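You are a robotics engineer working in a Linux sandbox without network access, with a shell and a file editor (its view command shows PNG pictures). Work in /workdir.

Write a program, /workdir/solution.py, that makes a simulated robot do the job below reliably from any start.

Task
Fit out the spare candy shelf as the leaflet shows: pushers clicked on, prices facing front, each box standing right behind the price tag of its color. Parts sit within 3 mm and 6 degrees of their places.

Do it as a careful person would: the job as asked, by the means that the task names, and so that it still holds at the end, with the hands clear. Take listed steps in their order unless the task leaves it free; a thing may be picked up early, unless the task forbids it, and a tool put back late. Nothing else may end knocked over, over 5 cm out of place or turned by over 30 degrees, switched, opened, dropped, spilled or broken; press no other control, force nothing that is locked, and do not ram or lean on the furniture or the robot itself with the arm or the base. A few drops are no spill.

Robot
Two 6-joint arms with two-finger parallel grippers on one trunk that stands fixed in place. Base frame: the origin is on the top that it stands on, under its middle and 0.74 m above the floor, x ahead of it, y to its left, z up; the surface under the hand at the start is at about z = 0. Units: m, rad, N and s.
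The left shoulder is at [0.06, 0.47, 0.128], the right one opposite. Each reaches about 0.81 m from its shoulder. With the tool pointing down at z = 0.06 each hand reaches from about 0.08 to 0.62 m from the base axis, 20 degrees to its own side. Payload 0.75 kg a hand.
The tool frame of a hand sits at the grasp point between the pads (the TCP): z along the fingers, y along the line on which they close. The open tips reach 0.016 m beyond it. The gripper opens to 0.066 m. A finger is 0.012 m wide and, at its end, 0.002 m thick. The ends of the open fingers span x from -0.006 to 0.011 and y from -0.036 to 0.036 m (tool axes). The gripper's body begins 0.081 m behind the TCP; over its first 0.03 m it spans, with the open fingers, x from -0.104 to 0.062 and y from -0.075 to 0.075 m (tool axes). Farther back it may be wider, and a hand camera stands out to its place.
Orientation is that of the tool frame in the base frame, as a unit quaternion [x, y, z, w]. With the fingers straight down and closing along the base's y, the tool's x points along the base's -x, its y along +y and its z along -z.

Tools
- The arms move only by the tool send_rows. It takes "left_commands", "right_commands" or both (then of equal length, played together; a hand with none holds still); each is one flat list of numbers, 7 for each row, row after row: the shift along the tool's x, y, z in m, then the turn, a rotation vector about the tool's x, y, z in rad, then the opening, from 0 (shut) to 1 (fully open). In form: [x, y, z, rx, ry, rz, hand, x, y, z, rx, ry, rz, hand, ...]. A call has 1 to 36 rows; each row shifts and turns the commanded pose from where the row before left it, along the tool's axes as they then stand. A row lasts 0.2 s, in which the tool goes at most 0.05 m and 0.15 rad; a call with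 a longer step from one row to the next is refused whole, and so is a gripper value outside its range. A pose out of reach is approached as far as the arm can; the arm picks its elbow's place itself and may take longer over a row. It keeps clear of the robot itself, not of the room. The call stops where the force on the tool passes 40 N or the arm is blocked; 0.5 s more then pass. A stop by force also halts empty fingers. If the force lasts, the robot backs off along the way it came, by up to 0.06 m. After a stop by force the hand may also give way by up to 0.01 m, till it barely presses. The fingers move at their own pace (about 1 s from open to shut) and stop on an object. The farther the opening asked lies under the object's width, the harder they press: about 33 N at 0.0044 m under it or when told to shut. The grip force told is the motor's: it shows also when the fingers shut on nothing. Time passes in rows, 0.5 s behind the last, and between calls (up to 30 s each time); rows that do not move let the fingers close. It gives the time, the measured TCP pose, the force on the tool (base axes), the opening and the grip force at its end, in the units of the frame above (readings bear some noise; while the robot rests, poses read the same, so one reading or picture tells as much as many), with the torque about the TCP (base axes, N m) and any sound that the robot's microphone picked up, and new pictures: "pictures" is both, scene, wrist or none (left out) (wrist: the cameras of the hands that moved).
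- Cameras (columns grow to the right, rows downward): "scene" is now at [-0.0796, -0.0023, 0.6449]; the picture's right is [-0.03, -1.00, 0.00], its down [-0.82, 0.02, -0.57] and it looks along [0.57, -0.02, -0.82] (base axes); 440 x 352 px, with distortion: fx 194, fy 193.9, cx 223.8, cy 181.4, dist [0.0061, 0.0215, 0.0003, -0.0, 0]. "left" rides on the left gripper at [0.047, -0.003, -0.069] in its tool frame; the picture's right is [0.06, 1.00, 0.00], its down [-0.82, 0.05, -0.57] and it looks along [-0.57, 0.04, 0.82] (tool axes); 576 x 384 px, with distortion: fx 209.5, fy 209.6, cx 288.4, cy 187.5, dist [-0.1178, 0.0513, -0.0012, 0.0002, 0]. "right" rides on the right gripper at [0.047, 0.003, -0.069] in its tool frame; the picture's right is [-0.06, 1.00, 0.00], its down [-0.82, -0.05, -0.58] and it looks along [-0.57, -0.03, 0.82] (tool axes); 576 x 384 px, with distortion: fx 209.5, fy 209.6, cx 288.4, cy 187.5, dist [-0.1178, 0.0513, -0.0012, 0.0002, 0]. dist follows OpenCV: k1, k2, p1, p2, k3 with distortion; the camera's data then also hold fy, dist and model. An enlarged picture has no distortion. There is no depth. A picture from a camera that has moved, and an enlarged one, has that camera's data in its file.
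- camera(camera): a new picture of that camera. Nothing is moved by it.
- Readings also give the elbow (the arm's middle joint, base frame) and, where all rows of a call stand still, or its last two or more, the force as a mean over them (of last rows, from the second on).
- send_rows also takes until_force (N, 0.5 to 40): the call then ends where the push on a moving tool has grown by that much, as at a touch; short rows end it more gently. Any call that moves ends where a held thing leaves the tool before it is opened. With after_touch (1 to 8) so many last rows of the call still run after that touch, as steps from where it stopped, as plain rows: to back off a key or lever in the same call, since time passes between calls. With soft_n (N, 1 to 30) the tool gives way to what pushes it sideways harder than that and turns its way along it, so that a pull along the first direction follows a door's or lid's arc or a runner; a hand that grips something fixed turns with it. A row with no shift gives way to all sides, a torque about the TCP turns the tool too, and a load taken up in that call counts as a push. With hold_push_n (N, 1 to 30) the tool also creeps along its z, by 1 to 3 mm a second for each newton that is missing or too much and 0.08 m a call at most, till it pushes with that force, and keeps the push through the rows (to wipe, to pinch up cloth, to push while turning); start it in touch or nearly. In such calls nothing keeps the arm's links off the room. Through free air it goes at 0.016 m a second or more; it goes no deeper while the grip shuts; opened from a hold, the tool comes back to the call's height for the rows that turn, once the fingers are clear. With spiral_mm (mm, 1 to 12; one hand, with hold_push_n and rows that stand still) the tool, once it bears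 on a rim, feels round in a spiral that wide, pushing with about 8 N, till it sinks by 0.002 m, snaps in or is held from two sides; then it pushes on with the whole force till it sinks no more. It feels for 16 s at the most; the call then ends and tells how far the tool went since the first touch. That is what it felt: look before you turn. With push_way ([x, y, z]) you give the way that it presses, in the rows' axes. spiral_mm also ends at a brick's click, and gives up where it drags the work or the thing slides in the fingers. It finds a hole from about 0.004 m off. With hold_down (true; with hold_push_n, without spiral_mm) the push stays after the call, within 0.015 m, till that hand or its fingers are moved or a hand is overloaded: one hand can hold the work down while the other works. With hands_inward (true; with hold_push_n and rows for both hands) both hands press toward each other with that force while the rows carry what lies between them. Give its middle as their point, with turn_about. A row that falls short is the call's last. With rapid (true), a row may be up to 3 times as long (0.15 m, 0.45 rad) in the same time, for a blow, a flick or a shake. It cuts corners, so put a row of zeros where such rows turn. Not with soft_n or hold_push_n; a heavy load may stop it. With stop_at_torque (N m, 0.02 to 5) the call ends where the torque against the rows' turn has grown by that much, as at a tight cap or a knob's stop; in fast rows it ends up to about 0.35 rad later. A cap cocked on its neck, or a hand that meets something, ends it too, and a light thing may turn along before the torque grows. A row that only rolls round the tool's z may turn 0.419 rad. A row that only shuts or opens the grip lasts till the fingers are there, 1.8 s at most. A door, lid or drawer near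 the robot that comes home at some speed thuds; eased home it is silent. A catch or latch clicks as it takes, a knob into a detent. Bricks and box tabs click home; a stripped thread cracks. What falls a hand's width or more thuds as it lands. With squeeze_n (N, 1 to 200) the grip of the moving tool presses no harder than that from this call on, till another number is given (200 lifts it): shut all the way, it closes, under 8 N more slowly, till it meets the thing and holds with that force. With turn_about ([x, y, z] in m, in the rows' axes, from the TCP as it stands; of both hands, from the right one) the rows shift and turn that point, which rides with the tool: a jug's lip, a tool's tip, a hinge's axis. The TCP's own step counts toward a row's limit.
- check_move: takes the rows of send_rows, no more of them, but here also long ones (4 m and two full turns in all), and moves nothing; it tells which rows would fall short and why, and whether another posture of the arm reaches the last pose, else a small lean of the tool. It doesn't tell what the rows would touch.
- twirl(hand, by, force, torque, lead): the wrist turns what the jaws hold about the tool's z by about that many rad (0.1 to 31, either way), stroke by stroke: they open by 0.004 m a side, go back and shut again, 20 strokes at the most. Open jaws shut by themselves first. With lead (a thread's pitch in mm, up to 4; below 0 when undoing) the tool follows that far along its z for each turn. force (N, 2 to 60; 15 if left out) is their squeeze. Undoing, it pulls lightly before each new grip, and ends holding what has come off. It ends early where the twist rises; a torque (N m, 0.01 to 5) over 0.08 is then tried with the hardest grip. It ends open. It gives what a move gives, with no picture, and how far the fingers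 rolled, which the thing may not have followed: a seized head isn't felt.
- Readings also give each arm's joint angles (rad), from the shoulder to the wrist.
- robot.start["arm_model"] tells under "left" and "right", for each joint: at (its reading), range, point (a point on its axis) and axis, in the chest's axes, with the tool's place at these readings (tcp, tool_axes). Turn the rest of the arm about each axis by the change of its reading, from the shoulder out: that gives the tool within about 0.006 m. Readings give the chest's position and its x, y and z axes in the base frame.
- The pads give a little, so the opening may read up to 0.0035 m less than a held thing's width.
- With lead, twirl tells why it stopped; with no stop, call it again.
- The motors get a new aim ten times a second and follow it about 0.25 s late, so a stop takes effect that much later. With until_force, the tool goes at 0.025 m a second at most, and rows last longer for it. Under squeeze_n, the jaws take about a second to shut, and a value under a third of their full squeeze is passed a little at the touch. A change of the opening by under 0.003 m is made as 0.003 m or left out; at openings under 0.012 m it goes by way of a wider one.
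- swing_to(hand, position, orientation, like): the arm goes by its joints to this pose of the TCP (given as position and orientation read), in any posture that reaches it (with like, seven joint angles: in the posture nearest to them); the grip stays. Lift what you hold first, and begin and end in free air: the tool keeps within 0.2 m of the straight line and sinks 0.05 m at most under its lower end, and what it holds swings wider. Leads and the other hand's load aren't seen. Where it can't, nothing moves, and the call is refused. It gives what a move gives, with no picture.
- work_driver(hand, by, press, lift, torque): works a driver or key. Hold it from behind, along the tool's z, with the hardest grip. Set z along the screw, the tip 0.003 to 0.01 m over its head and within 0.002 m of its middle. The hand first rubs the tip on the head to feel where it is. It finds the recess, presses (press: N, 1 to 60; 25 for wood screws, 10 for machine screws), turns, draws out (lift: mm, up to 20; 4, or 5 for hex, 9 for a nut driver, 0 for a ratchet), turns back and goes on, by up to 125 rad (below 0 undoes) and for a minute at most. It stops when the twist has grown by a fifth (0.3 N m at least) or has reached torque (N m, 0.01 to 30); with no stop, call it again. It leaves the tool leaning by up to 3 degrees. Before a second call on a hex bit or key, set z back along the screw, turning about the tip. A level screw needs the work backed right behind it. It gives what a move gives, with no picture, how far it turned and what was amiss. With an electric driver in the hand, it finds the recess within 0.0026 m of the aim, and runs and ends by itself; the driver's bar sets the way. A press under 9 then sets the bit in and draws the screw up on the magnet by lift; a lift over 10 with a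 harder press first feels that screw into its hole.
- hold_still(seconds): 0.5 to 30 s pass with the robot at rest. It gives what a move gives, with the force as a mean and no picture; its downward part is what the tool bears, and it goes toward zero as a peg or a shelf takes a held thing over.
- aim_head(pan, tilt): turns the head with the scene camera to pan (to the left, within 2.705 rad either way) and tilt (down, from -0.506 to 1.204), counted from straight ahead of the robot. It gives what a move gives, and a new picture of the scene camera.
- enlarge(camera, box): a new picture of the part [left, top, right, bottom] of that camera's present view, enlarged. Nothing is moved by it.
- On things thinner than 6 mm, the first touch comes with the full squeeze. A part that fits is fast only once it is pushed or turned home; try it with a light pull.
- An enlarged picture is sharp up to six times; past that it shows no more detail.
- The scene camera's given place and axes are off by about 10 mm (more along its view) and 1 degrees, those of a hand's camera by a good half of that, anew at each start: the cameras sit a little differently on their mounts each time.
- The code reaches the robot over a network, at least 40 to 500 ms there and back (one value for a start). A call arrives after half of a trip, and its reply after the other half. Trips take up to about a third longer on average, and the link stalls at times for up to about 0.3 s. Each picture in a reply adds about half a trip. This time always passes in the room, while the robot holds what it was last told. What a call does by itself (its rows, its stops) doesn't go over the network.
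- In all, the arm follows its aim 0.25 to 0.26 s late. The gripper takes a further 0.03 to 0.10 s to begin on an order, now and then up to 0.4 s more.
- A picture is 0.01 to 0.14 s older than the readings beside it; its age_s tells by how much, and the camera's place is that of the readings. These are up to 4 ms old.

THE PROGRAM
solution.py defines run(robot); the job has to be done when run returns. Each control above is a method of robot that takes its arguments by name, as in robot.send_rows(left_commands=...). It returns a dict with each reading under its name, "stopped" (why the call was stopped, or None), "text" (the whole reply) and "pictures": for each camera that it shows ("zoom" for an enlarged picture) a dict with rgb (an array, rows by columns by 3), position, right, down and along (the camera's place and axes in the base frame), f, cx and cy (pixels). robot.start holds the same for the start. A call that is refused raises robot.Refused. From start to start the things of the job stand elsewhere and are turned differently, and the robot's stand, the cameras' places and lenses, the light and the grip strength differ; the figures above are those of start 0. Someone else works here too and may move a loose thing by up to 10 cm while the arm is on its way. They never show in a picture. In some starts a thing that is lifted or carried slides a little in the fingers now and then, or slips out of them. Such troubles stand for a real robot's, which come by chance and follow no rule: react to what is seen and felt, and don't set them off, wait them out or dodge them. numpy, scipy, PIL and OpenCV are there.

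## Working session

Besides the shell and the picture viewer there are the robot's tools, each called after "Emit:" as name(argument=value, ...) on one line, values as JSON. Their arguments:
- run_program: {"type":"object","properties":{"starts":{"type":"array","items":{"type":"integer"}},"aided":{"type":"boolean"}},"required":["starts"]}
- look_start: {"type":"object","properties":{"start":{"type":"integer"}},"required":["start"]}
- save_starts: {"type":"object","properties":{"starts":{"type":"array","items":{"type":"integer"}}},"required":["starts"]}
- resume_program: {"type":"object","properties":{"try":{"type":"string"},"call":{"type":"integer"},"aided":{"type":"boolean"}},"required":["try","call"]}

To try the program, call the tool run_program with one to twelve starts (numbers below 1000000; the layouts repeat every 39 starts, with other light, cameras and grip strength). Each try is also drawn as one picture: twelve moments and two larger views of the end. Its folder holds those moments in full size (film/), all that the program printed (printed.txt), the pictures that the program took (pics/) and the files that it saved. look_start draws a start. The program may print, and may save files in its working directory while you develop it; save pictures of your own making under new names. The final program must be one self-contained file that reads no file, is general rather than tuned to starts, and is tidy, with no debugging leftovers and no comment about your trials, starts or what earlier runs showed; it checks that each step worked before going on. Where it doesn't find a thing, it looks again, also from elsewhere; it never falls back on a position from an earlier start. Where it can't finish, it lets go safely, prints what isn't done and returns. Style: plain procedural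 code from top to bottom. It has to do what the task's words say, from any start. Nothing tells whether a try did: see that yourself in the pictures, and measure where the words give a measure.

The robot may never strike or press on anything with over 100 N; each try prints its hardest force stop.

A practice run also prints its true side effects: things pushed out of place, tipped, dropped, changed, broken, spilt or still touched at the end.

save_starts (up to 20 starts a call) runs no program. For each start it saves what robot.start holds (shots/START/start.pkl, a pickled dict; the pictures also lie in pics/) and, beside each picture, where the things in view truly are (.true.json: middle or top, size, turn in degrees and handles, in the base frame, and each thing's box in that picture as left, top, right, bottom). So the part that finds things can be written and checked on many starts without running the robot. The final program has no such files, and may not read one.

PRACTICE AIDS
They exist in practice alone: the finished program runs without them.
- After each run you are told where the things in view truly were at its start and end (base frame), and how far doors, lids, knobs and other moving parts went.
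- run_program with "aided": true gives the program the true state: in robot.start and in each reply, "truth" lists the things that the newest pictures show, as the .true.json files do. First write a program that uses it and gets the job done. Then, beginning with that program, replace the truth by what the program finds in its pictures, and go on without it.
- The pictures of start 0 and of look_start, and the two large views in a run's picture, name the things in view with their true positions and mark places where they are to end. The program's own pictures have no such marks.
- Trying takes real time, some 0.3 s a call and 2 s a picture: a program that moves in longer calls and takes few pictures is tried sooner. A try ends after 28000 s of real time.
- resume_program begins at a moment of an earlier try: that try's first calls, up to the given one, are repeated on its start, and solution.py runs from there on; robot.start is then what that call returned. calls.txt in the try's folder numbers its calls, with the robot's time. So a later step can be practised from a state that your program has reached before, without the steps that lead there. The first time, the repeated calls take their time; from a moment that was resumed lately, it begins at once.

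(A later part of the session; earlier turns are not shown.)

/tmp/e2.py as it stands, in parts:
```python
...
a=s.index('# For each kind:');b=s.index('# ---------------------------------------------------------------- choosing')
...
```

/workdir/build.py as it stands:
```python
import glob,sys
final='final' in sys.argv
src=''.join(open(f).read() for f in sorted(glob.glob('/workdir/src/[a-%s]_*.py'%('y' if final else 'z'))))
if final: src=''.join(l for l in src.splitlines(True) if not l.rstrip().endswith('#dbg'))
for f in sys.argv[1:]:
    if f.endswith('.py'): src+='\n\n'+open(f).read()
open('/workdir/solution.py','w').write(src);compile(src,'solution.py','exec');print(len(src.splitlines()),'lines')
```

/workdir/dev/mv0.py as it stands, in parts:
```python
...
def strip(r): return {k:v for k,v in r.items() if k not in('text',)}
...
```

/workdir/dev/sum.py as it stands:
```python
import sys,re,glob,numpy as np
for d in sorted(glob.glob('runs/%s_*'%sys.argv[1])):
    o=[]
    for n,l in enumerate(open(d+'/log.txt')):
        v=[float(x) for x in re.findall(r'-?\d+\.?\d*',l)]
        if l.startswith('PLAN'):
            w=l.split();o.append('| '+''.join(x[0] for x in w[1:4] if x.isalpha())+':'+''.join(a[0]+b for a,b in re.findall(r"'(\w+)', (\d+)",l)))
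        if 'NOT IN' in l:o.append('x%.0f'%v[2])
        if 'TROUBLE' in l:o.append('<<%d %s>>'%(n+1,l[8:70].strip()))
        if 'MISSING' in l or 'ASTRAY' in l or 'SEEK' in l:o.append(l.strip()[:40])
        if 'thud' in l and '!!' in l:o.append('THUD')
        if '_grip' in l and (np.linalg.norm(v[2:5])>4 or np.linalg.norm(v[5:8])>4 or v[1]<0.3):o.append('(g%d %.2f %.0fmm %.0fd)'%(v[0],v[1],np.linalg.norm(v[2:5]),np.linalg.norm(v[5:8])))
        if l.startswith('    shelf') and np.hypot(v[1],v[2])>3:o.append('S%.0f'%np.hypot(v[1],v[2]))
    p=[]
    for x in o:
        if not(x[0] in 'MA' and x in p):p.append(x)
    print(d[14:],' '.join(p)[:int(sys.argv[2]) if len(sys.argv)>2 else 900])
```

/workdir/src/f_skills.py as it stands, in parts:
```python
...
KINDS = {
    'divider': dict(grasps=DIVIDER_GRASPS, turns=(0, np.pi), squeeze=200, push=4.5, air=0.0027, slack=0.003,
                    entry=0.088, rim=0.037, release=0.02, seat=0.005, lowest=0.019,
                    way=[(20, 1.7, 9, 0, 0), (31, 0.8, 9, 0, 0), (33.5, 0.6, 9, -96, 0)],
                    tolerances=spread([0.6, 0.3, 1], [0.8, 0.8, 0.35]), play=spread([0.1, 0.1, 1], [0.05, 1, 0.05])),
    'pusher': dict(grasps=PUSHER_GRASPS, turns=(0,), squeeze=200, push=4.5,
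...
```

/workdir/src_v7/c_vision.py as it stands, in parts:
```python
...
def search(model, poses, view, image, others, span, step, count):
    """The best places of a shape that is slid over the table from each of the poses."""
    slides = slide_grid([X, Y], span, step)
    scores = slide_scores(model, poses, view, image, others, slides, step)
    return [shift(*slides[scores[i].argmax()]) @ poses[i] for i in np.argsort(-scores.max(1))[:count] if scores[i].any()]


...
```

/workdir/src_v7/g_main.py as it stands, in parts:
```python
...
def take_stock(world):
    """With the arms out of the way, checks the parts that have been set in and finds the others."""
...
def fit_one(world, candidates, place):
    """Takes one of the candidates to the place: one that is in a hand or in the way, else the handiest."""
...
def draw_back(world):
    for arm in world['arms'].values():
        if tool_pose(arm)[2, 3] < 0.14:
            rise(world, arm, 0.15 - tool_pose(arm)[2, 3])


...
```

Emit:
run_program(starts=[168,163,172,173,174,176,177,178,179,180,181,182])

```text
start 168: the program ran to its end; ended at 1599 s after 896 calls; force stops 0; side effects: none; picture: runs/027_start168/film.png
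truly, at the start (base frame, m): lane divider middle [0.161, 0.335, 0.033], turned -75.0 degrees; lane divider middle [0.176, 0.282, 0.033], turned -75.0 degrees; red price tag middle [0.412, -0.233, 0.023], turned -79.0 degrees; raisin box middle [0.33, -0.351, 0.05], turned 159.0 degrees; green price tag middle [0.239, -0.268, 0.023], turned -79.0 degrees; mint box middle [0.432, -0.336, 0.05], turned -79.0 degrees; yellow price tag middle [0.325, -0.25, 0.023], turned -79.0 degrees; fruit chew box middle [0.26, -0.371, 0.05], turned -79.0 degrees; lane pusher middle [0.11, 0.181, 0.036], turned -75.0 degrees; lane pusher middle [0.188, 0.188, 0.022], turned 91.0 degrees; lane pusher middle [0.272, 0.207, 0.022], turned 19.0 degrees; spare candy shelf middle [0.259, -0.043, 0.03], turned -81.0 degrees; candy shelf leaflet middle [0.441, 0.291, 0.133], turned -81.0 degrees; candy tray middle [0.336, -0.304, 0.007], turned -79.0 degrees; divider tray middle [0.182, 0.258, 0.009], turned -75.0 degrees
truly, at the end (base frame, m): lane divider middle [0.259, -0.084, 0.034], turned -81.0 degrees; lane divider middle [0.246, -0.004, 0.034], turned 99.0 degrees; red price tag middle [0.134, 0.019, 0.027], turned -80.0 degrees; raisin box middle [0.156, 0.021, 0.051], turned -80.0 degrees; green price tag middle [0.147, -0.062, 0.027], turned -81.0 degrees; mint box middle [0.169, -0.059, 0.051], turned 100.0 degrees; yellow price tag middle [0.159, -0.141, 0.027], turned -81.0 degrees; fruit chew box middle [0.18, -0.138, 0.051], turned -81.0 degrees; lane pusher middle [0.31, -0.035, 0.041], turned -81.0 degrees; lane pusher middle [0.297, 0.045, 0.041], turned -80.0 degrees; lane pusher middle [0.324, -0.115, 0.041], turned -80.0 degrees; divider tray middle [0.182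, 0.258, 0.009], turned -75.0 degrees; candy tray middle [0.335, -0.304, 0.007], turned -78.0 degrees; candy shelf leaflet middle [0.441, 0.291, 0.133], turned -81.0 degrees
Trying again: the pusher is not where it was
The shelf is fitted out.

start 163: the program ran to its end; ended at 1216 s after 785 calls; force stops 0; side effects: none; picture: runs/027_start163/film.png
truly, at the start (base frame, m): lane divider middle [0.369, 0.296, 0.033], turned -97.0 degrees; lane divider middle [0.363, 0.242, 0.033], turned -97.0 degrees; red price tag middle [0.433, -0.335, 0.023], turned -98.0 degrees; raisin box middle [0.331, -0.427, 0.05], turned -98.0 degrees; green price tag middle [0.259, -0.311, 0.023], turned -98.0 degrees; mint box middle [0.435, -0.433, 0.05], turned 178.0 degrees; yellow price tag middle [0.346, -0.323, 0.023], turned -98.0 degrees; fruit chew box middle [0.244, -0.415, 0.05], turned -98.0 degrees; lane pusher middle [0.264, 0.173, 0.036], turned -97.0 degrees; lane pusher middle [0.351, 0.163, 0.036], turned -97.0 degrees; lane pusher middle [0.439, 0.152, 0.036], turned -97.0 degrees; spare candy shelf middle [0.36, -0.072, 0.03], turned -96.0 degrees; divider tray middle [0.36, 0.217, 0.009], turned -97.0 degrees; candy tray middle [0.338, -0.377, 0.007], turned -98.0 degrees; candy shelf leaflet middle [0.627, 0.2, 0.133], turned -96.0 degrees
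truly, at the end (base frame, m): lane divider middle [0.358, -0.032, 0.034], turned 84.0 degrees; lane divider middle [0.349, -0.112, 0.034], turned -97.0 degrees; red price tag middle [0.257, 0.021, 0.027], turned -97.0 degrees; raisin box middle [0.277, 0.018, 0.051], turned -96.0 degrees; green price tag middle [0.247, -0.06, 0.027], turned -96.0 degrees; mint box middle [0.268, -0.063, 0.051], turned -97.0 degrees; yellow price tag middle [0.238, -0.141, 0.027], turned -96.0 degrees; fruit chew box middle [0.259, -0.142, 0.051], turned -97.0 degrees; lane pusher middle [0.403, -0.159, 0.041], turned -96.0 degrees; lane pusher middle [0.412, -0.079, 0.041], turned -97.0 degrees; lane pusher middle [0.421, 0.002, 0.041], turned -97.0 degrees; candy tray middle [0.334, -0.377, 0.007], turned -97.0 degrees; divider tray middle [0.36, 0.218, 0.009], turned -97.0 degrees
The shelf is fitted out.

start 172: the program ran to its end; ended at 1350 s after 828 calls; force stops 0; side effects: none; picture: runs/027_start172/film.png
truly, at the start (base frame, m): lane divider middle [0.374, 0.306, 0.033], turned -91.0 degrees; lane divider middle [0.373, 0.251, 0.033], turned -91.0 degrees; red price tag middle [0.511, -0.33, 0.023], turned -102.0 degrees; raisin box middle [0.402, -0.413, 0.05], turned -102.0 degrees; green price tag middle [0.339, -0.292, 0.023], turned -102.0 degrees; mint box middle [0.498, -0.451, 0.05], turned -30.0 degrees; yellow price tag middle [0.425, -0.311, 0.023], turned -102.0 degrees; fruit chew box middle [0.316, -0.395, 0.05], turned -102.0 degrees; lane pusher middle [0.281, 0.173, 0.036], turned -91.0 degrees; lane pusher middle [0.355, 0.189, 0.022], turned 140.0 degrees; lane pusher middle [0.457, 0.169, 0.036], turned -91.0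 degrees; spare candy shelf middle [0.376, -0.059, 0.03], turned -91.0 degrees; divider tray middle [0.372, 0.226, 0.009], turned -91.0 degrees; candy shelf leaflet middle [0.617, 0.236, 0.133], turned -91.0 degrees; candy tray middle [0.413, -0.365, 0.007], turned -102.0 degrees
truly, at the end (base frame, m): lane divider middle [0.371, -0.019, 0.034], turned 89.0 degrees; lane divider middle [0.37, -0.1, 0.034], turned -91.0 degrees; red price tag middle [0.265, 0.023, 0.027], turned -91.0 degrees; raisin box middle [0.286, 0.023, 0.051], turned -90.0 degrees; green price tag middle [0.264, -0.057, 0.027], turned -91.0 degrees; mint box middle [0.284, -0.058, 0.051], turned 90.0 degrees; yellow price tag middle [0.262, -0.138, 0.027], turned -91.0 degrees; fruit chew box middle [0.284, -0.139, 0.051], turned -91.0 degrees; lane pusher middle [0.429, -0.06, 0.041], turned -91.0 degrees; lane pusher middle [0.427, -0.141, 0.041], turned -91.0 degrees; lane pusher middle [0.43, 0.021, 0.041], turned -91.0 degrees; candy tray middle [0.413, -0.365, 0.007], turned -102.0 degrees; divider tray middle [0.372, 0.226, 0.009], turned -91.0 degrees
Trying again: the right arm stopped: the red box slipped out
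The shelf is fitted out.

start 173: the program ran to its end; ended at 1243 s after 791 calls; force stops 0; side effects: none; picture: runs/027_start173/film.png
truly, at the start (base frame, m): lane divider middle [0.386, 0.26, 0.033], turned -90.0 degrees; lane divider middle [0.386, 0.205, 0.033], turned -90.0 degrees; red price tag middle [0.424, -0.331, 0.023], turned -81.0 degrees; raisin box middle [0.353, -0.449, 0.05], turned -81.0 degrees; green price tag middle [0.25, -0.359, 0.023], turned -81.0 degrees; mint box middle [0.44, -0.435, 0.05], turned -81.0 degrees; yellow price tag middle [0.337, -0.345, 0.023], turned -81.0 degrees; fruit chew box middle [0.266, -0.462, 0.05], turned -81.0 degrees; lane pusher middle [0.288, 0.149, 0.022], turned -21.0 degrees; lane pusher middle [0.376, 0.148, 0.022], turned -127.0 degrees; lane pusher middle [0.472, 0.125, 0.036], turned -90.0 degrees; divider tray middle [0.386, 0.18, 0.009], turned -90.0 degrees; spare candy shelf middle [0.374, -0.107, 0.03], turned -97.0 degrees; candy tray middle [0.345, -0.399, 0.007], turned -81.0 degrees; candy shelf leaflet middle [0.645, 0.161, 0.133], turned -97.0 degrees
truly, at the end (base frame, m): lane divider middle [0.363, -0.146, 0.034], turned 83.0 degrees; lane divider middle [0.373, -0.065, 0.034], turned -97.0 degrees; red price tag middle [0.272, -0.012, 0.027], turned -97.0 degrees; raisin box middle [0.294, -0.015, 0.051], turned 83.0 degrees; green price tag middle [0.262, -0.093, 0.027], turned -97.0 degrees; mint box middle [0.282, -0.095, 0.051], turned -97.0 degrees; yellow price tag middle [0.25, -0.172, 0.027], turned -97.0 degrees; fruit chew box middle [0.272, -0.175, 0.051], turned 83.0 degrees; lane pusher middle [0.426, -0.113, 0.041], turned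 -97.0 degrees; lane pusher middle [0.416, -0.194, 0.041], turned -97.0 degrees; lane pusher middle [0.436, -0.033, 0.041], turned -98.0 degrees; candy tray middle [0.345, -0.399, 0.007], turned -81.0 degrees; divider tray middle [0.386, 0.181, 0.009], turned -90.0 degrees
The shelf is fitted out.

start 174: the program ran to its end; ended at 1220 s after 823 calls; force stops 0; side effects: none; picture: runs/027_start174/film.png
truly, at the start (base frame, m): lane divider middle [0.369, 0.278, 0.033], turned -98.0 degrees; lane divider middle [0.362, 0.223, 0.033], turned -98.0 degrees; red price tag middle [0.448, -0.323, 0.023], turned -111.0 degrees; raisin box middle [0.306, -0.406, 0.05], turned 4.0 degrees; green price tag middle [0.284, -0.259, 0.023], turned -111.0 degrees; mint box middle [0.41, -0.421, 0.05], turned -111.0 degrees; yellow price tag middle [0.366, -0.291, 0.023], turned -111.0 degrees; fruit chew box middle [0.246, -0.357, 0.05], turned -111.0 degrees; lane pusher middle [0.261, 0.157, 0.036], turned -98.0 degrees; lane pusher middle [0.348, 0.144, 0.036], turned -98.0 degrees; lane pusher middle [0.415, 0.137, 0.022], turned -13.0 degrees; divider tray middle [0.358, 0.198, 0.009], turned -98.0 degrees; spare candy shelf middle [0.352, -0.059, 0.03], turned -99.0 degrees; candy tray middle [0.346, -0.343, 0.007], turned -111.0 degrees; candy shelf leaflet middle [0.632, 0.2, 0.133], turned -99.0 degrees
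truly, at the end (base frame, m): lane divider middle [0.339, -0.098, 0.034], turned 81.0 degrees; lane divider middle [0.353, -0.018, 0.034], turned -99.0 degrees; red price tag middle [0.252, 0.039, 0.027], turned -99.0 degrees; raisin box middle [0.275, 0.036, 0.051], turned 82.0 degrees; green price tag middle [0.241, -0.04, 0.027], turned -99.0 degrees; mint box middle [0.261, -0.044, 0.051], turned 81.0 degrees; yellow price tag middle [0.228, -0.12, 0.027], turned -99.0 degrees; fruit chew box middle [0.248, -0.124, 0.051], turned -99.0 degrees; lane pusher middle [0.404, -0.067, 0.041], turned -99.0 degrees; lane pusher middle [0.417, 0.013, 0.041], turned -99.0 degrees; lane pusher middle [0.391, -0.147, 0.041], turned -99.0 degrees; candy tray middle [0.346, -0.343, 0.007], turned -111.0 degrees; divider tray middle [0.358, 0.2, 0.009], turned -98.0 degrees
Trying again: the left arm stopped: the divider slipped out
Trying again: the pusher is not where it was
The shelf is fitted out.

start 176: the program ran to its end; ended at 1327 s after 814 calls; force stops 0; side effects: none; picture: runs/027_start176/film.png
truly, at the start (base frame, m): lane divider middle [0.346, 0.351, 0.033], turned -94.0 degrees; lane divider middle [0.342, 0.296, 0.033], turned -94.0 degrees; red price tag middle [0.498, -0.283, 0.023], turned -72.0 degrees; raisin box middle [0.445, -0.41, 0.05], turned -72.0 degrees; green price tag middle [0.33, -0.336, 0.023], turned -72.0 degrees; mint box middle [0.529, -0.383, 0.05], turned -72.0 degrees; yellow price tag middle [0.414, -0.31, 0.023], turned -72.0 degrees; fruit chew box middle [0.361, -0.436, 0.05], turned -72.0 degrees; lane pusher middle [0.246, 0.223, 0.036], turned -94.0 degrees; lane pusher middle [0.334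, 0.216, 0.036], turned -94.0 degrees; lane pusher middle [0.422, 0.21, 0.036], turned -94.0 degrees; spare candy shelf middle [0.38, -0.042, 0.03], turned -87.0 degrees; divider tray middle [0.34, 0.271, 0.009], turned -94.0 degrees; candy tray middle [0.43, -0.362, 0.007], turned -72.0 degrees; candy shelf leaflet middle [0.599, 0.269, 0.133], turned -87.0 degrees
truly, at the end (base frame, m): lane divider middle [0.372, -0.003, 0.034], turned 93.0 degrees; lane divider middle [0.376, -0.083, 0.034], turned -87.0 degrees; red price tag middle [0.263, 0.033, 0.027], turned -87.0 degrees; raisin box middle [0.285, 0.034, 0.051], turned 93.0 degrees; green price tag middle [0.267, -0.048, 0.027], turned -87.0 degrees; mint box middle [0.289, -0.047, 0.051], turned -86.0 degrees; yellow price tag middle [0.271, -0.129, 0.027], turned -88.0 degrees; fruit chew box middle [0.292, -0.129, 0.051], turned 94.0 degrees; lane pusher middle [0.437, -0.121, 0.041], turned -87.0 degrees; lane pusher middle [0.433, -0.04, 0.041], turned -87.0 degrees; lane pusher middle [0.428, 0.041, 0.041], turned -87.0 degrees; divider tray middle [0.34, 0.272, 0.009], turned -94.0 degrees; candy tray middle [0.43, -0.362, 0.007], turned -73.0 degrees
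Trying again: the right arm stopped: the red box slipped out
The shelf is fitted out.

start 177: the program ran to its end; ended at 1161 s after 802 calls; force stops 0; side effects: none; picture: runs/027_start177/film.png
truly, at the start (base frame, m): lane divider middle [0.311, 0.436, 0.033], turned -91.0 degrees; lane divider middle [0.31, 0.381, 0.033], turned -91.0 degrees; red price tag middle [0.486, -0.21, 0.023], turned -103.0 degrees; raisin box middle [0.36, -0.307, 0.05], turned -146.0 degrees; green price tag middle [0.314, -0.17, 0.023], turned -103.0 degrees; mint box middle [0.452, -0.32, 0.05], turned 4.0 degrees; yellow price tag middle [0.4, -0.19, 0.023], turned -103.0 degrees; fruit chew box middle [0.291, -0.272, 0.05], turned -103.0 degrees; lane pusher middle [0.218, 0.303, 0.036], turned -91.0 degrees; lane pusher middle [0.289, 0.294, 0.022], turned 165.0 degrees; lane pusher middle [0.373, 0.3, 0.022], turned 98.0 degrees; candy shelf leaflet middle [0.568, 0.37, 0.133], turned -89.0 degrees; divider tray middle [0.31, 0.356, 0.009], turned -91.0 degrees; spare candy shelf middle [0.34, 0.064, 0.03], turned -89.0 degrees; candy tray middle [0.388, -0.243, 0.007], turned -103.0 degrees
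truly, at the end (base frame, m): lane divider middle [0.336, 0.024, 0.034], turned 91.0 degrees; lane divider middle [0.334, 0.104, 0.034], turned 91.0 degrees; red price tag middle [0.225, 0.143, 0.027], turned -88.0 degrees; raisin box middle [0.246, 0.143, 0.051], turned 92.0 degrees; green price tag middle [0.227, 0.061, 0.027], turned -88.0 degrees; mint box middle [0.25, 0.061, 0.051], turned 91.0 degrees; yellow price tag middle [0.229, -0.02, 0.027], turned -88.0 degrees; fruit chew box middle [0.25, -0.02, 0.051], turned -87.0 degrees; lane pusher middle [0.391, 0.146, 0.041], turned -88.0 degrees; lane pusher middle [0.393, 0.065, 0.041], turned -88.0 degrees; lane pusher middle [0.395, -0.016, 0.041], turned -89.0 degrees; divider tray middle [0.309, 0.357, 0.009], turned -91.0 degrees; candy tray middle [0.388, -0.243, 0.007], turned -103.0 degrees; candy shelf leaflet middle [0.568, 0.37, 0.133], turned -89.0 degrees
The shelf is fitted out.

start 178: the program ran to its end; ended at 1459 s after 822 calls; force stops 0; side effects: none; picture: runs/027_start178/film.png
truly, at the start (base frame, m): lane divider middle [0.272, 0.384, 0.033], turned -81.0 degrees; lane divider middle [0.281, 0.33, 0.033], turned -81.0 degrees; red price tag middle [0.478, -0.227, 0.023], turned -94.0 degrees; raisin box middle [0.384, -0.326, 0.05], turned -94.0 degrees; green price tag middle [0.302, -0.216, 0.023], turned -94.0 degrees; mint box middle [0.472, -0.332, 0.05], turned -94.0 degrees; yellow price tag middle [0.39, -0.221, 0.023], turned -94.0 degrees; fruit chew box middle [0.296, -0.321, 0.05], turned -94.0 degrees; lane pusher middle [0.204, 0.237, 0.036], turned -81.0 degrees; lane pusher middle [0.286, 0.262, 0.022], turned -24.0 degrees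; lane pusher middle [0.384, 0.253, 0.022], turned -87.0 degrees; spare candy shelf middle [0.345, 0.03, 0.03], turned -83.0 degrees; divider tray middle [0.285, 0.305, 0.009], turned -81.0 degrees; candy shelf leaflet middle [0.542, 0.356, 0.133], turned -83.0 degrees; candy tray middle [0.387, -0.276, 0.007], turned -94.0 degrees
truly, at the end (base frame, m): lane divider middle [0.335, 0.068, 0.034], turned 97.0 degrees; lane divider middle [0.344, -0.012, 0.034], turned 97.0 degrees; red price tag middle [0.224, 0.097, 0.027], turned -83.0 degrees; raisin box middle [0.245, 0.099, 0.051], turned -84.0 degrees; green price tag middle [0.233, 0.015, 0.027], turned -83.0 degrees; mint box middle [0.254, 0.017, 0.051], turned -82.0 degrees; yellow price tag middle [0.242, -0.065, 0.027], turned -83.0 degrees; fruit chew box middle [0.264, -0.063, 0.051], turned -83.0 degrees; lane pusher middle [0.388, 0.116, 0.041], turned -83.0 degrees; lane pusher middle [0.397, 0.035, 0.041], turned -83.0 degrees; lane pusher middle [0.407, -0.045, 0.041], turned -83.0 degrees; divider tray middle [0.285, 0.305, 0.009], turned -81.0 degrees; candy tray middle [0.386, -0.276, 0.007], turned -93.0 degrees; candy shelf leaflet middle [0.542, 0.356, 0.133], turned -83.0 degrees
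The shelf is fitted out.

start 179: the program ran to its end; ended at 1454 s after 805 calls; force stops 0; side effects: none; picture: runs/027_start179/film.png
truly, at the start (base frame, m): lane divider middle [0.261, 0.322, 0.033], turned -82.0 degrees; lane divider middle [0.269, 0.267, 0.033], turned -82.0 degrees; red price tag middle [0.462, -0.31, 0.023], turned -90.0 degrees; raisin box middle [0.375, -0.431, 0.05], turned -45.0 degrees; green price tag middle [0.286, -0.31, 0.023], turned -90.0 degrees; mint box middle [0.482, -0.427, 0.05], turned -54.0 degrees; yellow price tag middle [0.374, -0.31, 0.023], turned -90.0 degrees; fruit chew box middle [0.286, -0.415, 0.05], turned -90.0 degrees; lane pusher middle [0.191, 0.175, 0.036], turned -82.0 degrees; lane pusher middle [0.279, 0.188, 0.036], turned -82.0 degrees; lane pusher middle [0.366, 0.2, 0.036], turned -82.0 degrees; spare candy shelf middle [0.328, -0.053, 0.03], turned -85.0 degrees; divider tray middle [0.273, 0.243, 0.009], turned -82.0 degrees; candy tray middle [0.374, -0.365, 0.007], turned -90.0 degrees; candy shelf leaflet middle [0.537, 0.266, 0.133], turned -85.0 degrees
truly, at the end (base frame, m): lane divider middle [0.327, -0.091, 0.034], turned -85.0 degrees; lane divider middle [0.32, -0.011, 0.034], turned 95.0 degrees; red price tag middle [0.21, 0.021, 0.027], turned -85.0 degrees; raisin box middle [0.232, 0.022, 0.051], turned 95.0 degrees; green price tag middle [0.217, -0.059, 0.027], turned -85.0 degrees; mint box middle [0.238, -0.058, 0.051], turned -83.0 degrees; yellow price tag middle [0.223, -0.141, 0.027], turned -85.0 degrees; fruit chew box middle [0.244, -0.139, 0.051], turned -84.0 degrees; lane pusher middle [0.388, -0.127, 0.041], turned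 -85.0 degrees; lane pusher middle [0.382, -0.046, 0.041], turned -85.0 degrees; lane pusher middle [0.375, 0.035, 0.041], turned -85.0 degrees; candy tray middle [0.374, -0.365, 0.007], turned -90.0 degrees; divider tray middle [0.273, 0.242, 0.009], turned -82.0 degrees; candy shelf leaflet middle [0.537, 0.266, 0.133], turned -85.0 degrees
The shelf is fitted out.

start 180: the program ran to its end; ended at 1255 s after 786 calls; force stops 0; side effects: none; picture: runs/027_start180/film.png
truly, at the start (base frame, m): lane divider middle [0.249, 0.346, 0.033], turned -81.0 degrees; lane divider middle [0.258, 0.292, 0.033], turned -81.0 degrees; red price tag middle [0.488, -0.204, 0.023], turned -66.0 degrees; raisin box middle [0.438, -0.32, 0.05], turned 97.0 degrees; green price tag middle [0.327, -0.276, 0.023], turned -66.0 degrees; mint box middle [0.506, -0.285, 0.05], turned 89.0 degrees; yellow price tag middle [0.407, -0.24, 0.023], turned -66.0 degrees; fruit chew box middle [0.37, -0.372, 0.05], turned -66.0 degrees; lane pusher middle [0.182, 0.198, 0.036], turned -81.0 degrees; lane pusher middle [0.269, 0.213, 0.036], turned -81.0 degrees; lane pusher middle [0.356, 0.227, 0.036], turned -81.0 degrees; spare candy shelf middle [0.349, -0.005, 0.03], turned -76.0 degrees; candy tray middle [0.43, -0.29, 0.007], turned -66.0 degrees; divider tray middle [0.262, 0.267, 0.009], turned -81.0 degrees; candy shelf leaflet middle [0.507, 0.342, 0.133], turned -76.0 degrees
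truly, at the end (base frame, m): lane divider middle [0.353, -0.047, 0.034], turned 104.0 degrees; lane divider middle [0.334, 0.032, 0.034], turned 104.0 degrees; red price tag middle [0.221, 0.046, 0.027], turned -76.0 degrees; raisin box middle [0.241, 0.052, 0.051], turned -75.0 degrees; green price tag middle [0.239, -0.032, 0.027], turned -76.0 degrees; mint box middle [0.261, -0.027, 0.051], turned -76.0 degrees; yellow price tag middle [0.258, -0.111, 0.027], turned -76.0 degrees; fruit chew box middle [0.28, -0.107, 0.051], turned 104.0 degrees; lane pusher middle [0.42, -0.072, 0.041], turned -75.0 degrees; lane pusher middle [0.4, 0.007, 0.041], turned -76.0 degrees; lane pusher middle [0.381, 0.085, 0.041], turned -76.0 degrees; divider tray middle [0.262, 0.267, 0.009], turned -81.0 degrees; candy tray middle [0.429, -0.29, 0.007], turned -66.0 degrees; candy shelf leaflet middle [0.507, 0.342, 0.133], turned -76.0 degrees
The shelf is fitted out.

start 181: the program ran to its end; ended at 1361 s after 822 calls; force stops 0; side effects: none; picture: runs/027_start181/film.png
truly, at the start (base frame, m): lane divider middle [0.382, 0.426, 0.033], turned -100.0 degrees; lane divider middle [0.373, 0.372, 0.033], turned -100.0 degrees; red price tag middle [0.368, -0.257, 0.023], turned -106.0 degrees; raisin box middle [0.273, -0.325, 0.05], turned 133.0 degrees; green price tag middle [0.199, -0.21, 0.023], turned -106.0 degrees; mint box middle [0.351, -0.365, 0.05], turned 29.0 degrees; yellow price tag middle [0.283, -0.233, 0.023], turned -106.0 degrees; fruit chew box middle [0.17, -0.311, 0.05], turned -106.0 degrees; lane pusher middle [0.262, 0.292, 0.022], turned 171.0 degrees; lane pusher middle [0.358, 0.293, 0.036], turned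 -100.0 degrees; lane pusher middle [0.436, 0.28, 0.022], turned 154.0 degrees; spare candy shelf middle [0.337, 0.025, 0.03], turned -102.0 degrees; divider tray middle [0.369, 0.347, 0.009], turned -100.0 degrees; candy shelf leaflet middle [0.629, 0.27, 0.133], turned -102.0 degrees; candy tray middle [0.269, -0.286, 0.007], turned -106.0 degrees
truly, at the end (base frame, m): lane divider middle [0.323, -0.014, 0.034], turned 78.0 degrees; lane divider middle [0.34, 0.065, 0.034], turned -102.0 degrees; red price tag middle [0.244, 0.128, 0.027], turned -102.0 degrees; raisin box middle [0.265, 0.122, 0.051], turned -101.0 degrees; green price tag middle [0.227, 0.048, 0.027], turned -103.0 degrees; mint box middle [0.248, 0.043, 0.051], turned 78.0 degrees; yellow price tag middle [0.21, -0.031, 0.027], turned -101.0 degrees; fruit chew box middle [0.231, -0.034, 0.051], turned -102.0 degrees; lane pusher middle [0.406, 0.093, 0.041], turned -102.0 degrees; lane pusher middle [0.389, 0.013, 0.041], turned -103.0 degrees; lane pusher middle [0.372, -0.066, 0.041], turned -102.0 degrees; candy tray middle [0.269, -0.286, 0.007], turned -106.0 degrees; divider tray middle [0.369, 0.348, 0.009], turned -100.0 degrees
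Trying again: the pusher is not where it was
The shelf is fitted out.

start 182: the program ran to its end; ended at 1492 s after 873 calls; force stops 0; side effects: none; picture: runs/027_start182/film.png
truly, at the start (base frame, m): lane divider middle [0.273, 0.373, 0.033], turned -79.0 degrees; lane divider middle [0.284, 0.319, 0.033], turned -79.0 degrees; red price tag middle [0.5, -0.23, 0.023], turned -94.0 degrees; raisin box middle [0.406, -0.329, 0.05], turned -94.0 degrees; green price tag middle [0.325, -0.219, 0.023], turned -94.0 degrees; mint box middle [0.494, -0.335, 0.05], turned -94.0 degrees; yellow price tag middle [0.412, -0.225, 0.023], turned -94.0 degrees; fruit chew box middle [0.332, -0.344, 0.05], turned 113.0 degrees; lane pusher middle [0.211, 0.223, 0.036], turned -79.0 degrees; lane pusher middle [0.296, 0.264, 0.022], turned -4.0 degrees; lane pusher middle [0.384, 0.257, 0.036], turned -79.0 degrees; spare candy shelf middle [0.368, -0.004, 0.03], turned -81.0 degrees; candy tray middle [0.409, -0.279, 0.007], turned -94.0 degrees; divider tray middle [0.289, 0.294, 0.009], turned -79.0 degrees; candy shelf leaflet middle [0.552, 0.32, 0.133], turned -81.0 degrees
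truly, at the end (base frame, m): lane divider middle [0.356, 0.035, 0.034], turned 99.0 degrees; lane divider middle [0.368, -0.045, 0.034], turned 99.0 degrees; red price tag middle [0.244, 0.059, 0.027], turned -81.0 degrees; raisin box middle [0.264, 0.062, 0.051], turned 100.0 degrees; green price tag middle [0.256, -0.021, 0.027], turned -81.0 degrees; mint box middle [0.277, -0.017, 0.051], turned -81.0 degrees; yellow price tag middle [0.268, -0.101, 0.027], turned -81.0 degrees; fruit chew box middle [0.289, -0.097, 0.051], turned 99.0 degrees; lane pusher middle [0.407, 0.084, 0.041], turned -81.0 degrees; lane pusher middle [0.432, -0.076, 0.041], turned -81.0 degrees; lane pusher middle [0.419, 0.004, 0.041], turned -81.0 degrees; divider tray middle [0.289, 0.294, 0.009], turned -79.0 degrees; candy tray middle [0.408, -0.28, 0.007], turned -93.0 degrees; candy shelf leaflet middle [0.552, 0.32, 0.133], turned -81.0 degrees
Trying again: the right arm stopped: the green box slipped out
Trying again: the right arm stopped: the green box slipped out
Trying again: no free way for the right arm
Trying again: no free way for the right arm
The shelf is fitted out.
```

```bash
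cd /workdir && python3 dev/sum.py 027 1100; for s in 172 176 182; do echo == $s; grep -n -B9 -A7 "TROUBLE" runs/027_start$s/log.txt | grep -v "lower\|stock\|view\|shelf" | cut -c1-150; done
```

```text
163 | d:l36 (g93 0.62 9mm 1d) | d:l16 | p:l25 | p:l23 | p:r13 x5 x4 | rpt:r135 x10 | gpt:r133 | ypt:r133 | rb:r47 | gb:r44 (g682 0.60 22mm 1d) | yb:r45
168 | d:l34 (g94 0.61 12mm 1d) | d:l50r19 (g153 0.50 2mm 5d) | p:l26 <<126 the pusher is not where it was [482.9, 227]>> | p:l24 | p:l117r27 | p:l117r29 (g394 0.69 5mm 1d) | rpt:r165 x9 | gpt:r165 x10 x10 x10 | ypt:r135 (g639 0.82 4mm 1d) x10 x10 | rb:r44 | gb:r44 | yb:r45
172 | d:l36 (g94 0.60 10mm 1d) | d:l16 (g159 0.65 5mm 0d) | p:l25 | p:l23 | p:l116r27 (g345 0.68 2mm 5d) | rpt:r135 x10 | gpt:r165 | ypt:r133 | rb:r42 <<387 the right arm stopped: the red box slipped out [969.3, 610]>> MISSING red box SEEK red box [ 409.7 -394.4   20. ] | gb:r44 SEEK red box [ 484.8 -445.8   20. ] | yb:r45 SEEK red box [ 383.7 -401.2   20. ] | rb:r47
173 | d:l30 | d:l19r50 (g153 0.74 4mm 1d) (g171 0.70 5mm 1d) | p:l23 | p:l117r27 (g310 0.70 6mm 2d) | p:l116r27 | rpt:r165 | gpt:r133 (g495 0.91 4mm 2d) | ypt:r133 | rb:r44 | gb:r45 | yb:r44 (g744 0.61 6mm 1d)
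174 | d:l36 <<38 the left arm stopped: the divider slipped out [201.1, 87]>> MISSING divider SEEK divider [ 77.4 544.   20. ] SEEK divider [338.5 -54.1   0. ] SEEK divider [385.9 221.8   0. ] | d:l38 (g129 0.53 5mm 1d) | d:l32 (g194 0.62 6mm 1d) | p:l25 | p:l23 | p:l116r27 <<198 the pusher is not where it was [606.5, 361]>> | p:l117r27 | rpt:r165 | gpt:r133 | ypt:r135 | rb:r47 (g665 0.62 8mm 1d) | gb:r44 | yb:r45
176 | d:l36 | d:l16 (g153 0.68 8mm 1d) x17 x17 | p:l25 | p:l23 | p:r33 | rpt:r165 (g430 0.88 5mm 1d) | gpt:r165 | ypt:r133 | rb:r42 <<405 the right arm stopped: the red box slipped out [967.7, 604]>> MISSING red box SEEK red box [ 439.  -395.5   20. ] | gb:r45 SEEK red box [ 457.6 -378.4   20. ] | yb:r44 | rb:r42
177 | d:l34 (g90 0.59 5mm 1d) | d:l34 (g156 0.64 5mm 1d) | p:l26 | p:l116r48 | p:l117r29 | rpt:r231 | gpt:r165 x3 | ypt:r135 x9 | rb:r5 | gb:r47 | yb:r45
178 | d:l34 | d:l36 | p:l26 x4 | p:l117r48 | p:l117r28 | rpt:r166 | gpt:r165 | ypt:r165 | rb:r49 (g634 0.57 7mm 1d) x1 | gb:r47 | yb:r45
179 | d:l34 (g103 0.53 8mm 1d) | d:l2 | p:l26 | p:l4 | p:r31 (g364 0.67 5mm 2d) | rpt:r135 | gpt:r133 | ypt:r135 (g550 0.90 6mm 2d) x10 | rb:r44 x5 (g661 0.79 6mm 1d) | gb:r45 | yb:r45
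180 | d:l34 (g99 0.62 7mm 1d) | d:l38 (g164 0.57 5mm 0d) | p:l26 | p:l24 | p:r51 | rpt:r134 | gpt:r134 | gpt:r0 | ypt:r165 | rb:r43 | gb:r44 x-0 | yb:r44
181 | d:l34 (g104 0.61 6mm 1d) | d:l34 (g167 0.63 8mm 1d) | p:l27 <<132 the pusher is not where it was [443.4, 227]>> | p:l25 | p:l116r27 (g303 0.71 2mm 4d) | p:l116r30 | rpt:r261 | gpt:r165 | ypt:r165 | rb:r40 | gb:r47 | yb:r45
182 | d:l34 (g92 0.57 14mm 1d) | d:l38 (g156 0.59 12mm 2d) | p:l26 | p:l24 (g275 0.66 6mm 1d) | p:l117r28 | rpt:r134 x3 | gpt:r135 | ypt:r165 (g549 0.86 4mm 1d) | rb:r43 (g613 0.66 6mm 1d) | gb:r45 <<424 the right arm stopped: the green box slipped out [1095.4, 670]>> MISSING green box SEEK green box [ 554.1 -343.9   20. ] | yb:r45 | gb:r44 <<490 the right arm stopped: the green box slipped out [1246.6, 755]>> SEEK green box [ 553.6 -390.6   20. ] | gb:r44 (g784 0.66 4mm 4d) | gb:r0 <<510 no free way for the right arm [1324.7, 784]>> | gb:r0 <<512 no free way for the right arm [1324.7, 784]>> | gb:r0l116r44 (g803 0.77 6mm 3d) (g829 0.67 6mm 3d)
== 172
382-PLAN red box 2.6 [('right', 42)] 949.0
383-   0604_take red box like 0.92 moved [ 1.   0.5 -0.2  0.4 -0.6  0.9] 958.3
384-   0606_take red box like 0.92 moved [-0.1 -0.2 -0.2  0.1  0.   0. ] 960.9
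385-   closed 0.0246 [-1.6  0.5 -0.3  0.3 -0.1  0.4]
386-  !! call 610 969.3 stopped in row 7 (right hand): the held thing left the tool; the commanded pose is now the measured one {'stopped in row 7 (ri
387:TROUBLE the right arm stopped: the red box slipped out [969.3, 610] 
394-  MISSING red box
== 176
400-PLAN red box 2.6 [('right', 42)] 949.1
401-   0599_take red box like 0.93 moved [-0.3  0.3 -0.6 -0.  -0.2 -0.5] 957.7
402-   0601_take red box like 0.93 moved [-0.1  0.   0.1 -0.   0.   0. ] 960.4
403-   closed 0.0245 [-0.3 -0.5  0.6 -0.1  0.   0.1]
404-  !! call 604 967.7 stopped in row 7 (right hand): the held thing left the tool; the commanded pose is now the measured one {'stopped in row 7 (ri
405:TROUBLE the right arm stopped: the red box slipped out [967.7, 604] 
412-  MISSING red box
== 182
419-PLAN green box 2.3 [('right', 45)] 1072.0
420-   0663_take green box like 0.85 moved [-2.2  0.8  1.3 -0.2 -0.1 -0.5] 1081.2
421-   0666_take green box like 0.87 moved [ 0.   0.  -0.5 -0.2 -0.  -0. ] 1085.5
422-   closed 0.025 [ 0.2  0.2  0.6  0.   0.  -0. ]
423-  !! call 670 1095.4 stopped in row 9 (right hand): the held thing left the tool; the commanded pose is now the measured one {'stopped in row 9 (r
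424:TROUBLE the right arm stopped: the green box slipped out [1095.4, 670] 
--
485-PLAN green box 2.3 [('right', 44)] 1224.0
486-   0748_take green box like 0.87 moved [-0.7  0.  -0.3  0.3 -0.   0.3] 1233.5
487-   0751_take green box like 0.87 moved [ 0.1 -0.  -0.1 -0.   0.   0.1] 1237.6
488-   closed 0.0247 [-0.8 -0.9  1.4  0.3 -0.1 -0.1]
489-  !! call 755 1246.6 stopped in row 7 (right hand): the held thing left the tool; the commanded pose is now the measured one {'stopped in row 7 (r
490:TROUBLE the right arm stopped: the green box slipped out [1246.6, 755] 
--
501-   0767_seek green box 1.16 [ 494.7 -341.     3.8    0.     0.1   -0.3] 1.16 [ 494.7 -341.     3.8    0.     0.1   -0.3] 1262.5
502-   0770_seek green box 1.17 [ 495.1 -341.     3.5    0.2   -0.    -0.2] 1.17 [ 495.1 -341.     3.5    0.2   -0.1   -0.2] 1279.8
503-PLAN green box 2.3 [('right', 44)] 1279.8
504-   0773_take green box like 0.87 moved [-0.5 -0.5 -0.8 -0.  -0.   0. ] 1299.3
505-   0775_take green box like 0.87 moved [ 0.  -0.1 -0.  -0.1  0.  -0. ] 1302.0
506-   closed 0.0247 [ 0.4 -1.4  0.8  0.3 -0.4 -0.5]
507-   0784_grip green box like 0.66 moved [-1.2  0.5 -4.2 -1.1 -3.5 -0.3] 1324.7
508-   read green box [24.7  3.6 48.3] [ 0.9 65.7 60.3] [1. 1. 1. 1.]
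509-PLAN green box 1.2 [('right', 0)] 1324.7
510:TROUBLE no free way for the right arm [1324.7, 784] 
511-PLAN green box 9.2 [('right', 0)] 1324.7
512:TROUBLE no free way for the right arm [1324.7, 784] 
513-PLAN green box 12.0 [('right', 0), ('left', 116), ('right', 44)] 1324.7
514-   0788_grip green box like 0.71 moved [ 0.7 -1.6 -0.4  1.1  0.4 -0.2] 1344.5
515-   0791_take green box like 0.72 moved [-1.5  3.   4.2  1.6  0.1  0.2] 1353.2
516-   0794_take green box like 0.75 moved [ 0.7  2.4  1.1  1.5 -0.2 -0.1] 1357.5
517-   closed 0.0244 [ 1.4  1.1  1.8 -0.4  0.2 -0.4]
518-   0803_grip green box like 0.77 moved [ 4.2 -0.7 -4.5 -0.7 -2.7  0.1] 1374.9
519-   0807_take green box like 0.80 moved [-0.  -0.2 -6.3  2.5 -0.7  0. ] 1387.8
```

```bash
cd /workdir && sed -n '666,672p;751,757p' runs/027_start182/calls.txt | cut -c1-700; grep -h "_seek" runs/027_start{172,176,182}/log.txt | cut -c1-150
```

```text
666 1085.7 s enlarge
667 1088.2 s send_rows
668 1089.8 s send_rows
669 1092.0 s send_rows
670 1095.4 s send_rows
671 1099.7 s send_rows
672 1100.0 s enlarge
751 1237.8 s enlarge
752 1240.3 s send_rows
753 1241.9 s send_rows
754 1244.0 s send_rows
755 1246.6 s send_rows
756 1251.2 s send_rows
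757 1251.4 s enlarge
   0622_seek red box 1.05 [ 402.6 -402.     3.7    0.6   -0.1  165.6] 1.05 [ 402.6 -402.     3.7    0.6   -0.1  165.6] 984.7
   0626_seek red box 1.03 [ 403.4 -402.2    4.1   -0.2    0.2  166. ] 1.03 [ 403.4 -402.2    4.1   -0.2    0.2  166. ] 1004.0
   0689_seek red box 1.12 [ 403.1 -402.4    3.7   -0.1    0.3  165.4] 1.12 [ 403.1 -402.4    3.8   -0.1    0.3  165.4] 1110.5
   0692_seek red box 1.13 [ 403.  -402.3    4.3   -0.1   -0.   -14.6] 1.13 [ 403.  -402.2    4.2   -0.     0.1  165.4] 1126.5
   0762_seek red box 1.28 [ 404.1 -402.6    4.    -0.4    0.2  165.5] 1.28 [ 404.1 -402.6    4.    -0.4    0.2  165.5] 1235.7
   0765_seek red box 1.17 [ 403.3 -402.2    4.3    0.     0.   -14.1] 1.16 [ 403.4 -402.3    4.4   -0.1    0.1  165.8] 1251.4
   0616_seek red box 1.17 [ 437.  -393.6    4.2   -0.1    0.2   18.1] 1.17 [ 437.  -393.6    4.2   -0.1    0.2   18.1] 982.2
   0620_seek red box 1.10 [ 437.3 -393.5    3.8    0.     0.    18.1] 1.10 [ 437.3 -393.5    3.8    0.     0.    18.1] 1002.1
   0689_seek red box 1.05 [ 437.4 -394.     3.7   -0.1    0.1   18.3] 1.05 [ 437.4 -394.     3.7   -0.1    0.1   18.3] 1114.8
   0692_seek red box 1.02 [ 437.  -393.8    4.2   -0.2    0.1   17.5] 1.02 [ 437.  -393.8    4.2   -0.2    0.1   17.5] 1133.1
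   0682_seek green box 1.15 [ 498.4 -339.6    3.7    0.     0.2  179.1] 1.15 [ 498.4 -339.6    3.7    0.     0.2  179.1] 1110.8
   0685_seek green box 1.16 [ 498.9 -339.8    3.4   -0.2    0.1  178.7] 1.16 [ 498.9 -339.8    3.4   -0.2    0.1  178.7] 1129.2
   0767_seek green box 1.16 [ 494.7 -341.     3.8    0.     0.1   -0.3] 1.16 [ 494.7 -341.     3.8    0.     0.1   -0.3] 1262.5
   0770_seek green box 1.17 [ 495.1 -341.     3.5    0.2   -0.    -0.2] 1.17 [ 495.1 -341.     3.5    0.2   -0.1   -0.2] 1279.8
```

```bash
cd /workdir && python3 - <<'E'
import glob,re,numpy as np,collections
R=collections.defaultdict(list);S=collections.Counter();N=collections.Counter()
for f in sorted(glob.glob('/workdir/runs/0[12]*/log.txt')):
    run=f.split('/')[-2]
    if run[:3] not in('018','021','023','025','026','027'):continue
    first=False
    for l in open(f):
        if 'closed' in l: first=True
        m=re.search(r'_grip (.*) like (\S+) moved \[(.*?)\]',l)
        if m and first:
            first=False;v=[float(x) for x in m.group(3).split()];R[m.group(1)].append((v[2],v[4],run))
        if 'TROUBLE' in l and 'slipped' in l: print(run,l.strip())
for k,r in R.items():
    z=np.array([x[0] for x in r]);print(k,len(r),np.percentile(z,[5,25,50,75,95]).round(1),[x for x in r if x[0]>7.5 or abs(x[1])>6])
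E
grep -n -i "squeeze\|crush\|spoil\|dent" dev/*.py | head
```

```text
018_start2 TROUBLE the right arm stopped: the green box slipped out [1047.0, 696]
018_start21 TROUBLE the right arm stopped: the green box slipped out [1093.7, 645]
025_start152 TROUBLE the left arm stopped: the pusher slipped out [516.2, 297]
026_start163 TROUBLE the left arm stopped: the divider slipped out [244.8, 92]
026_start164 TROUBLE the left arm stopped: the divider slipped out [248.1, 89]
026_start167 TROUBLE the right arm stopped: the yellow box slipped out [1141.1, 758]
027_start172 TROUBLE the right arm stopped: the red box slipped out [969.3, 610]
027_start174 TROUBLE the left arm stopped: the divider slipped out [201.1, 87]
027_start176 TROUBLE the right arm stopped: the red box slipped out [967.7, 604]
027_start182 TROUBLE the right arm stopped: the green box slipped out [1095.4, 670]
027_start182 TROUBLE the right arm stopped: the green box slipped out [1246.6, 755]
divider 152 [-5.7  0.3  2.   3.3  8.6] [(8.8, 1.1, '018_start21'), (9.6, 0.6, '018_start37'), (7.9, 0.2, '021_start124'), (9.2, -1.3, '021_start124'), (-0.2, 7.1, '023_start140'), (8.5, 1.4, '023_start144'), (10.4, 0.2, '025_start141'), (-0.4, 6.8, '025_start149'), (8.3, 7.5, '025_start149'), (13.3, 1.6, '025_start152'), (15.1, 1.5, '026_start168'), (7.8, 0.6, '027_start168'), (8.0, 1.0, '027_start179'), (11.4, 1.0, '027_start182'), (10.2, 1.6, '027_start182')]
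pusher 297 [-1.  -0.4  0.2  0.9  2.2] [(8.4, 4.2, '018_start29')]
red price tag 85 [-0.6 -0.2  0.2  0.8  3. ] []
green price tag 71 [-0.5 -0.3 -0.1  0.2  4.8] [(8.8, 3.1, '023_start144')]
yellow price tag 71 [-0.2  0.5  0.8  1.5  4.5] []
red box 72 [-1.7 -1.2 -0.6  0.2  5.6] [(10.8, 11.8, '023_start133'), (4.8, 6.4, '026_start175')]
green box 75 [-2.3 -1.3 -0.8 -0.4  3.8] [(18.7, 22.4, '026_start163'), (5.7, 10.4, '026_start168'), (21.5, -0.5, '027_start163')]
yellow box 77 [-3.1 -2.4 -1.3 -0.3  2.4] [(7.6, 1.1, '025_start160')]
```

```bash
cd /workdir && grep -n "'box': dict" src_v*/f_skills.py | cut -c1-140; ls runs | tr '\n' ' ' | cut -c1-1500; ls runs/027_start182 | grep -v "jpg\|pkl"; ls dev | tr '\n' ' '
```

```text
src_v1/f_skills.py:56:    'box': dict(grasps=BOX_GRASPS, turns=(0, np.pi), squeeze=9, entry=0.072, seat=0.005,
src_v2/f_skills.py:58:    'box': dict(grasps=BOX_GRASPS, turns=(0, np.pi), squeeze=9, entry=0.072, rim=0.0218, seat=0.005, push=4.5,
src_v3/f_skills.py:62:    'box': dict(grasps=BOX_GRASPS, turns=(0, np.pi), squeeze=9, push=3.5,
src_v4/f_skills.py:63:    'box': dict(grasps=BOX_GRASPS, turns=(0, np.pi), squeeze=9, push=3.5, slack=0.0023,
src_v5/f_skills.py:63:    'box': dict(grasps=BOX_GRASPS, turns=(0, np.pi), squeeze=9, push=3.5, slack=0.0023,
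src_v6/f_skills.py:63:    'box': dict(grasps=BOX_GRASPS, turns=(0, np.pi), squeeze=9, push=3.5, slack=0.0023,
src_v7/f_skills.py:63:    'box': dict(grasps=BOX_GRASPS, turns=(0, np.pi), squeeze=9, push=3.5, air=0.0037, slack=0.0023,
002_start1 004_start0 005_start0 006_start0 007_start0 007_start4 008_start0 008_start11 008_start12 008_start13 008_start14 008_start17 008_start21 008_start24 008_start25 008_start35 008_start5 008_start8 009_start0 009_start13 010_start0 010_start13 010_start5 011_start0 012_start0 012_start5 013_start0 013_start13 013_start5 014_start0 014_start13 014_start21 014_start31 014_start5 014_start7 015_start31 015_start44 015_start45 015_start48 015_start50 015_start51 015_start60 015_start67 015_start71 015_start73 016_start21 016_start50 016_start7 017_start10 017_start15 017_start16 017_start18 017_start19 017_start2 017_start20 017_start22 017_start23 017_start26 017_start27 017_start3 018_start18 018_start2 018_start20 018_start21 018_start22 018_start29 018_start3 018_start30 018_start33 018_start36 018_start37 018_start38 019_start10 019_start15 019_start16 019_start19 019_start2 019_start23 019_start26 019_start37 020_start19 020_start29 020_start30 020_start33 020_start36 020_start38 021_start117 021_start118 021_start121 021_start122 021_start123 021_start124 021_start125 021_start126 021_start127 021_start128 021_start129 021_start130 022_start129 023_start131 023_start132 023_start133 023_start134 023_start136 023_start140 023_start141 023_start142 023_start143 023_start144 023_start145 023_start148 024_start129 024_start131 024_start134 024_start136 024_start141 024_start143 025_start129 025_start136 025_start141 025_start149 025_start151 025_start152 025_start156 
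calls.txt
film
film.png
log.txt
pics
printed.txt
solution.py
a1.py a10.py a10b.py a10c.py a11.py a11b.py a12.py a2.py a3.py ba.py cal2.py dr.py drop.py drop2.py e2.py e3.py e4.py e5.py e6.py e7.py ed.py ends.py kin0.py ld.py lib.py mv0.py peek.py shelf0.py sum.py t1.py t10.py t11.py t12.py t2.py t20.py t21.py t22.py t23.py t24.py t25.py t26.py t27.py t28.py t3.py t30.py t31.py t32.py t33.py t34.py t35.py t36.py t4.py t40.py t41.py t42.py t43.py t44.py t5.py t50.py t51.py t52.py t53.py t54.py t55.py t56.py t57.py t58.py t59.py t6.py t60.py t61.py t62.py t63.py t64.py t65.py t66.py t67.py t68.py t69.py t7.py t70.py t71.py t72.py t73.py t74.py t75.py t76.py t77.py t8.py t9.py vis0.py 
```

```bash
cd /workdir && cat > dev/e8.py <<'E'
def work(world, steps):
    for (candidates, place), squeeze in zip(steps[-3:], (200, 22, 15)):
        KINDS['box']['squeeze'] = squeeze
        for _ in range(3):
            try:
                draw_back(world)
                if not any(arm['part'] for arm in world['arms'].values()): take_stock(world)
                fit_one(world, candidates, place)
            except RuntimeError as e: print(e)
            if candidates[0]['place']: break
        print(candidates[0]['name'], squeeze, [a.get('held') for a in world['arms'].values()])
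E
python3 build.py dev/e8.py
```

```text
1982 lines
```

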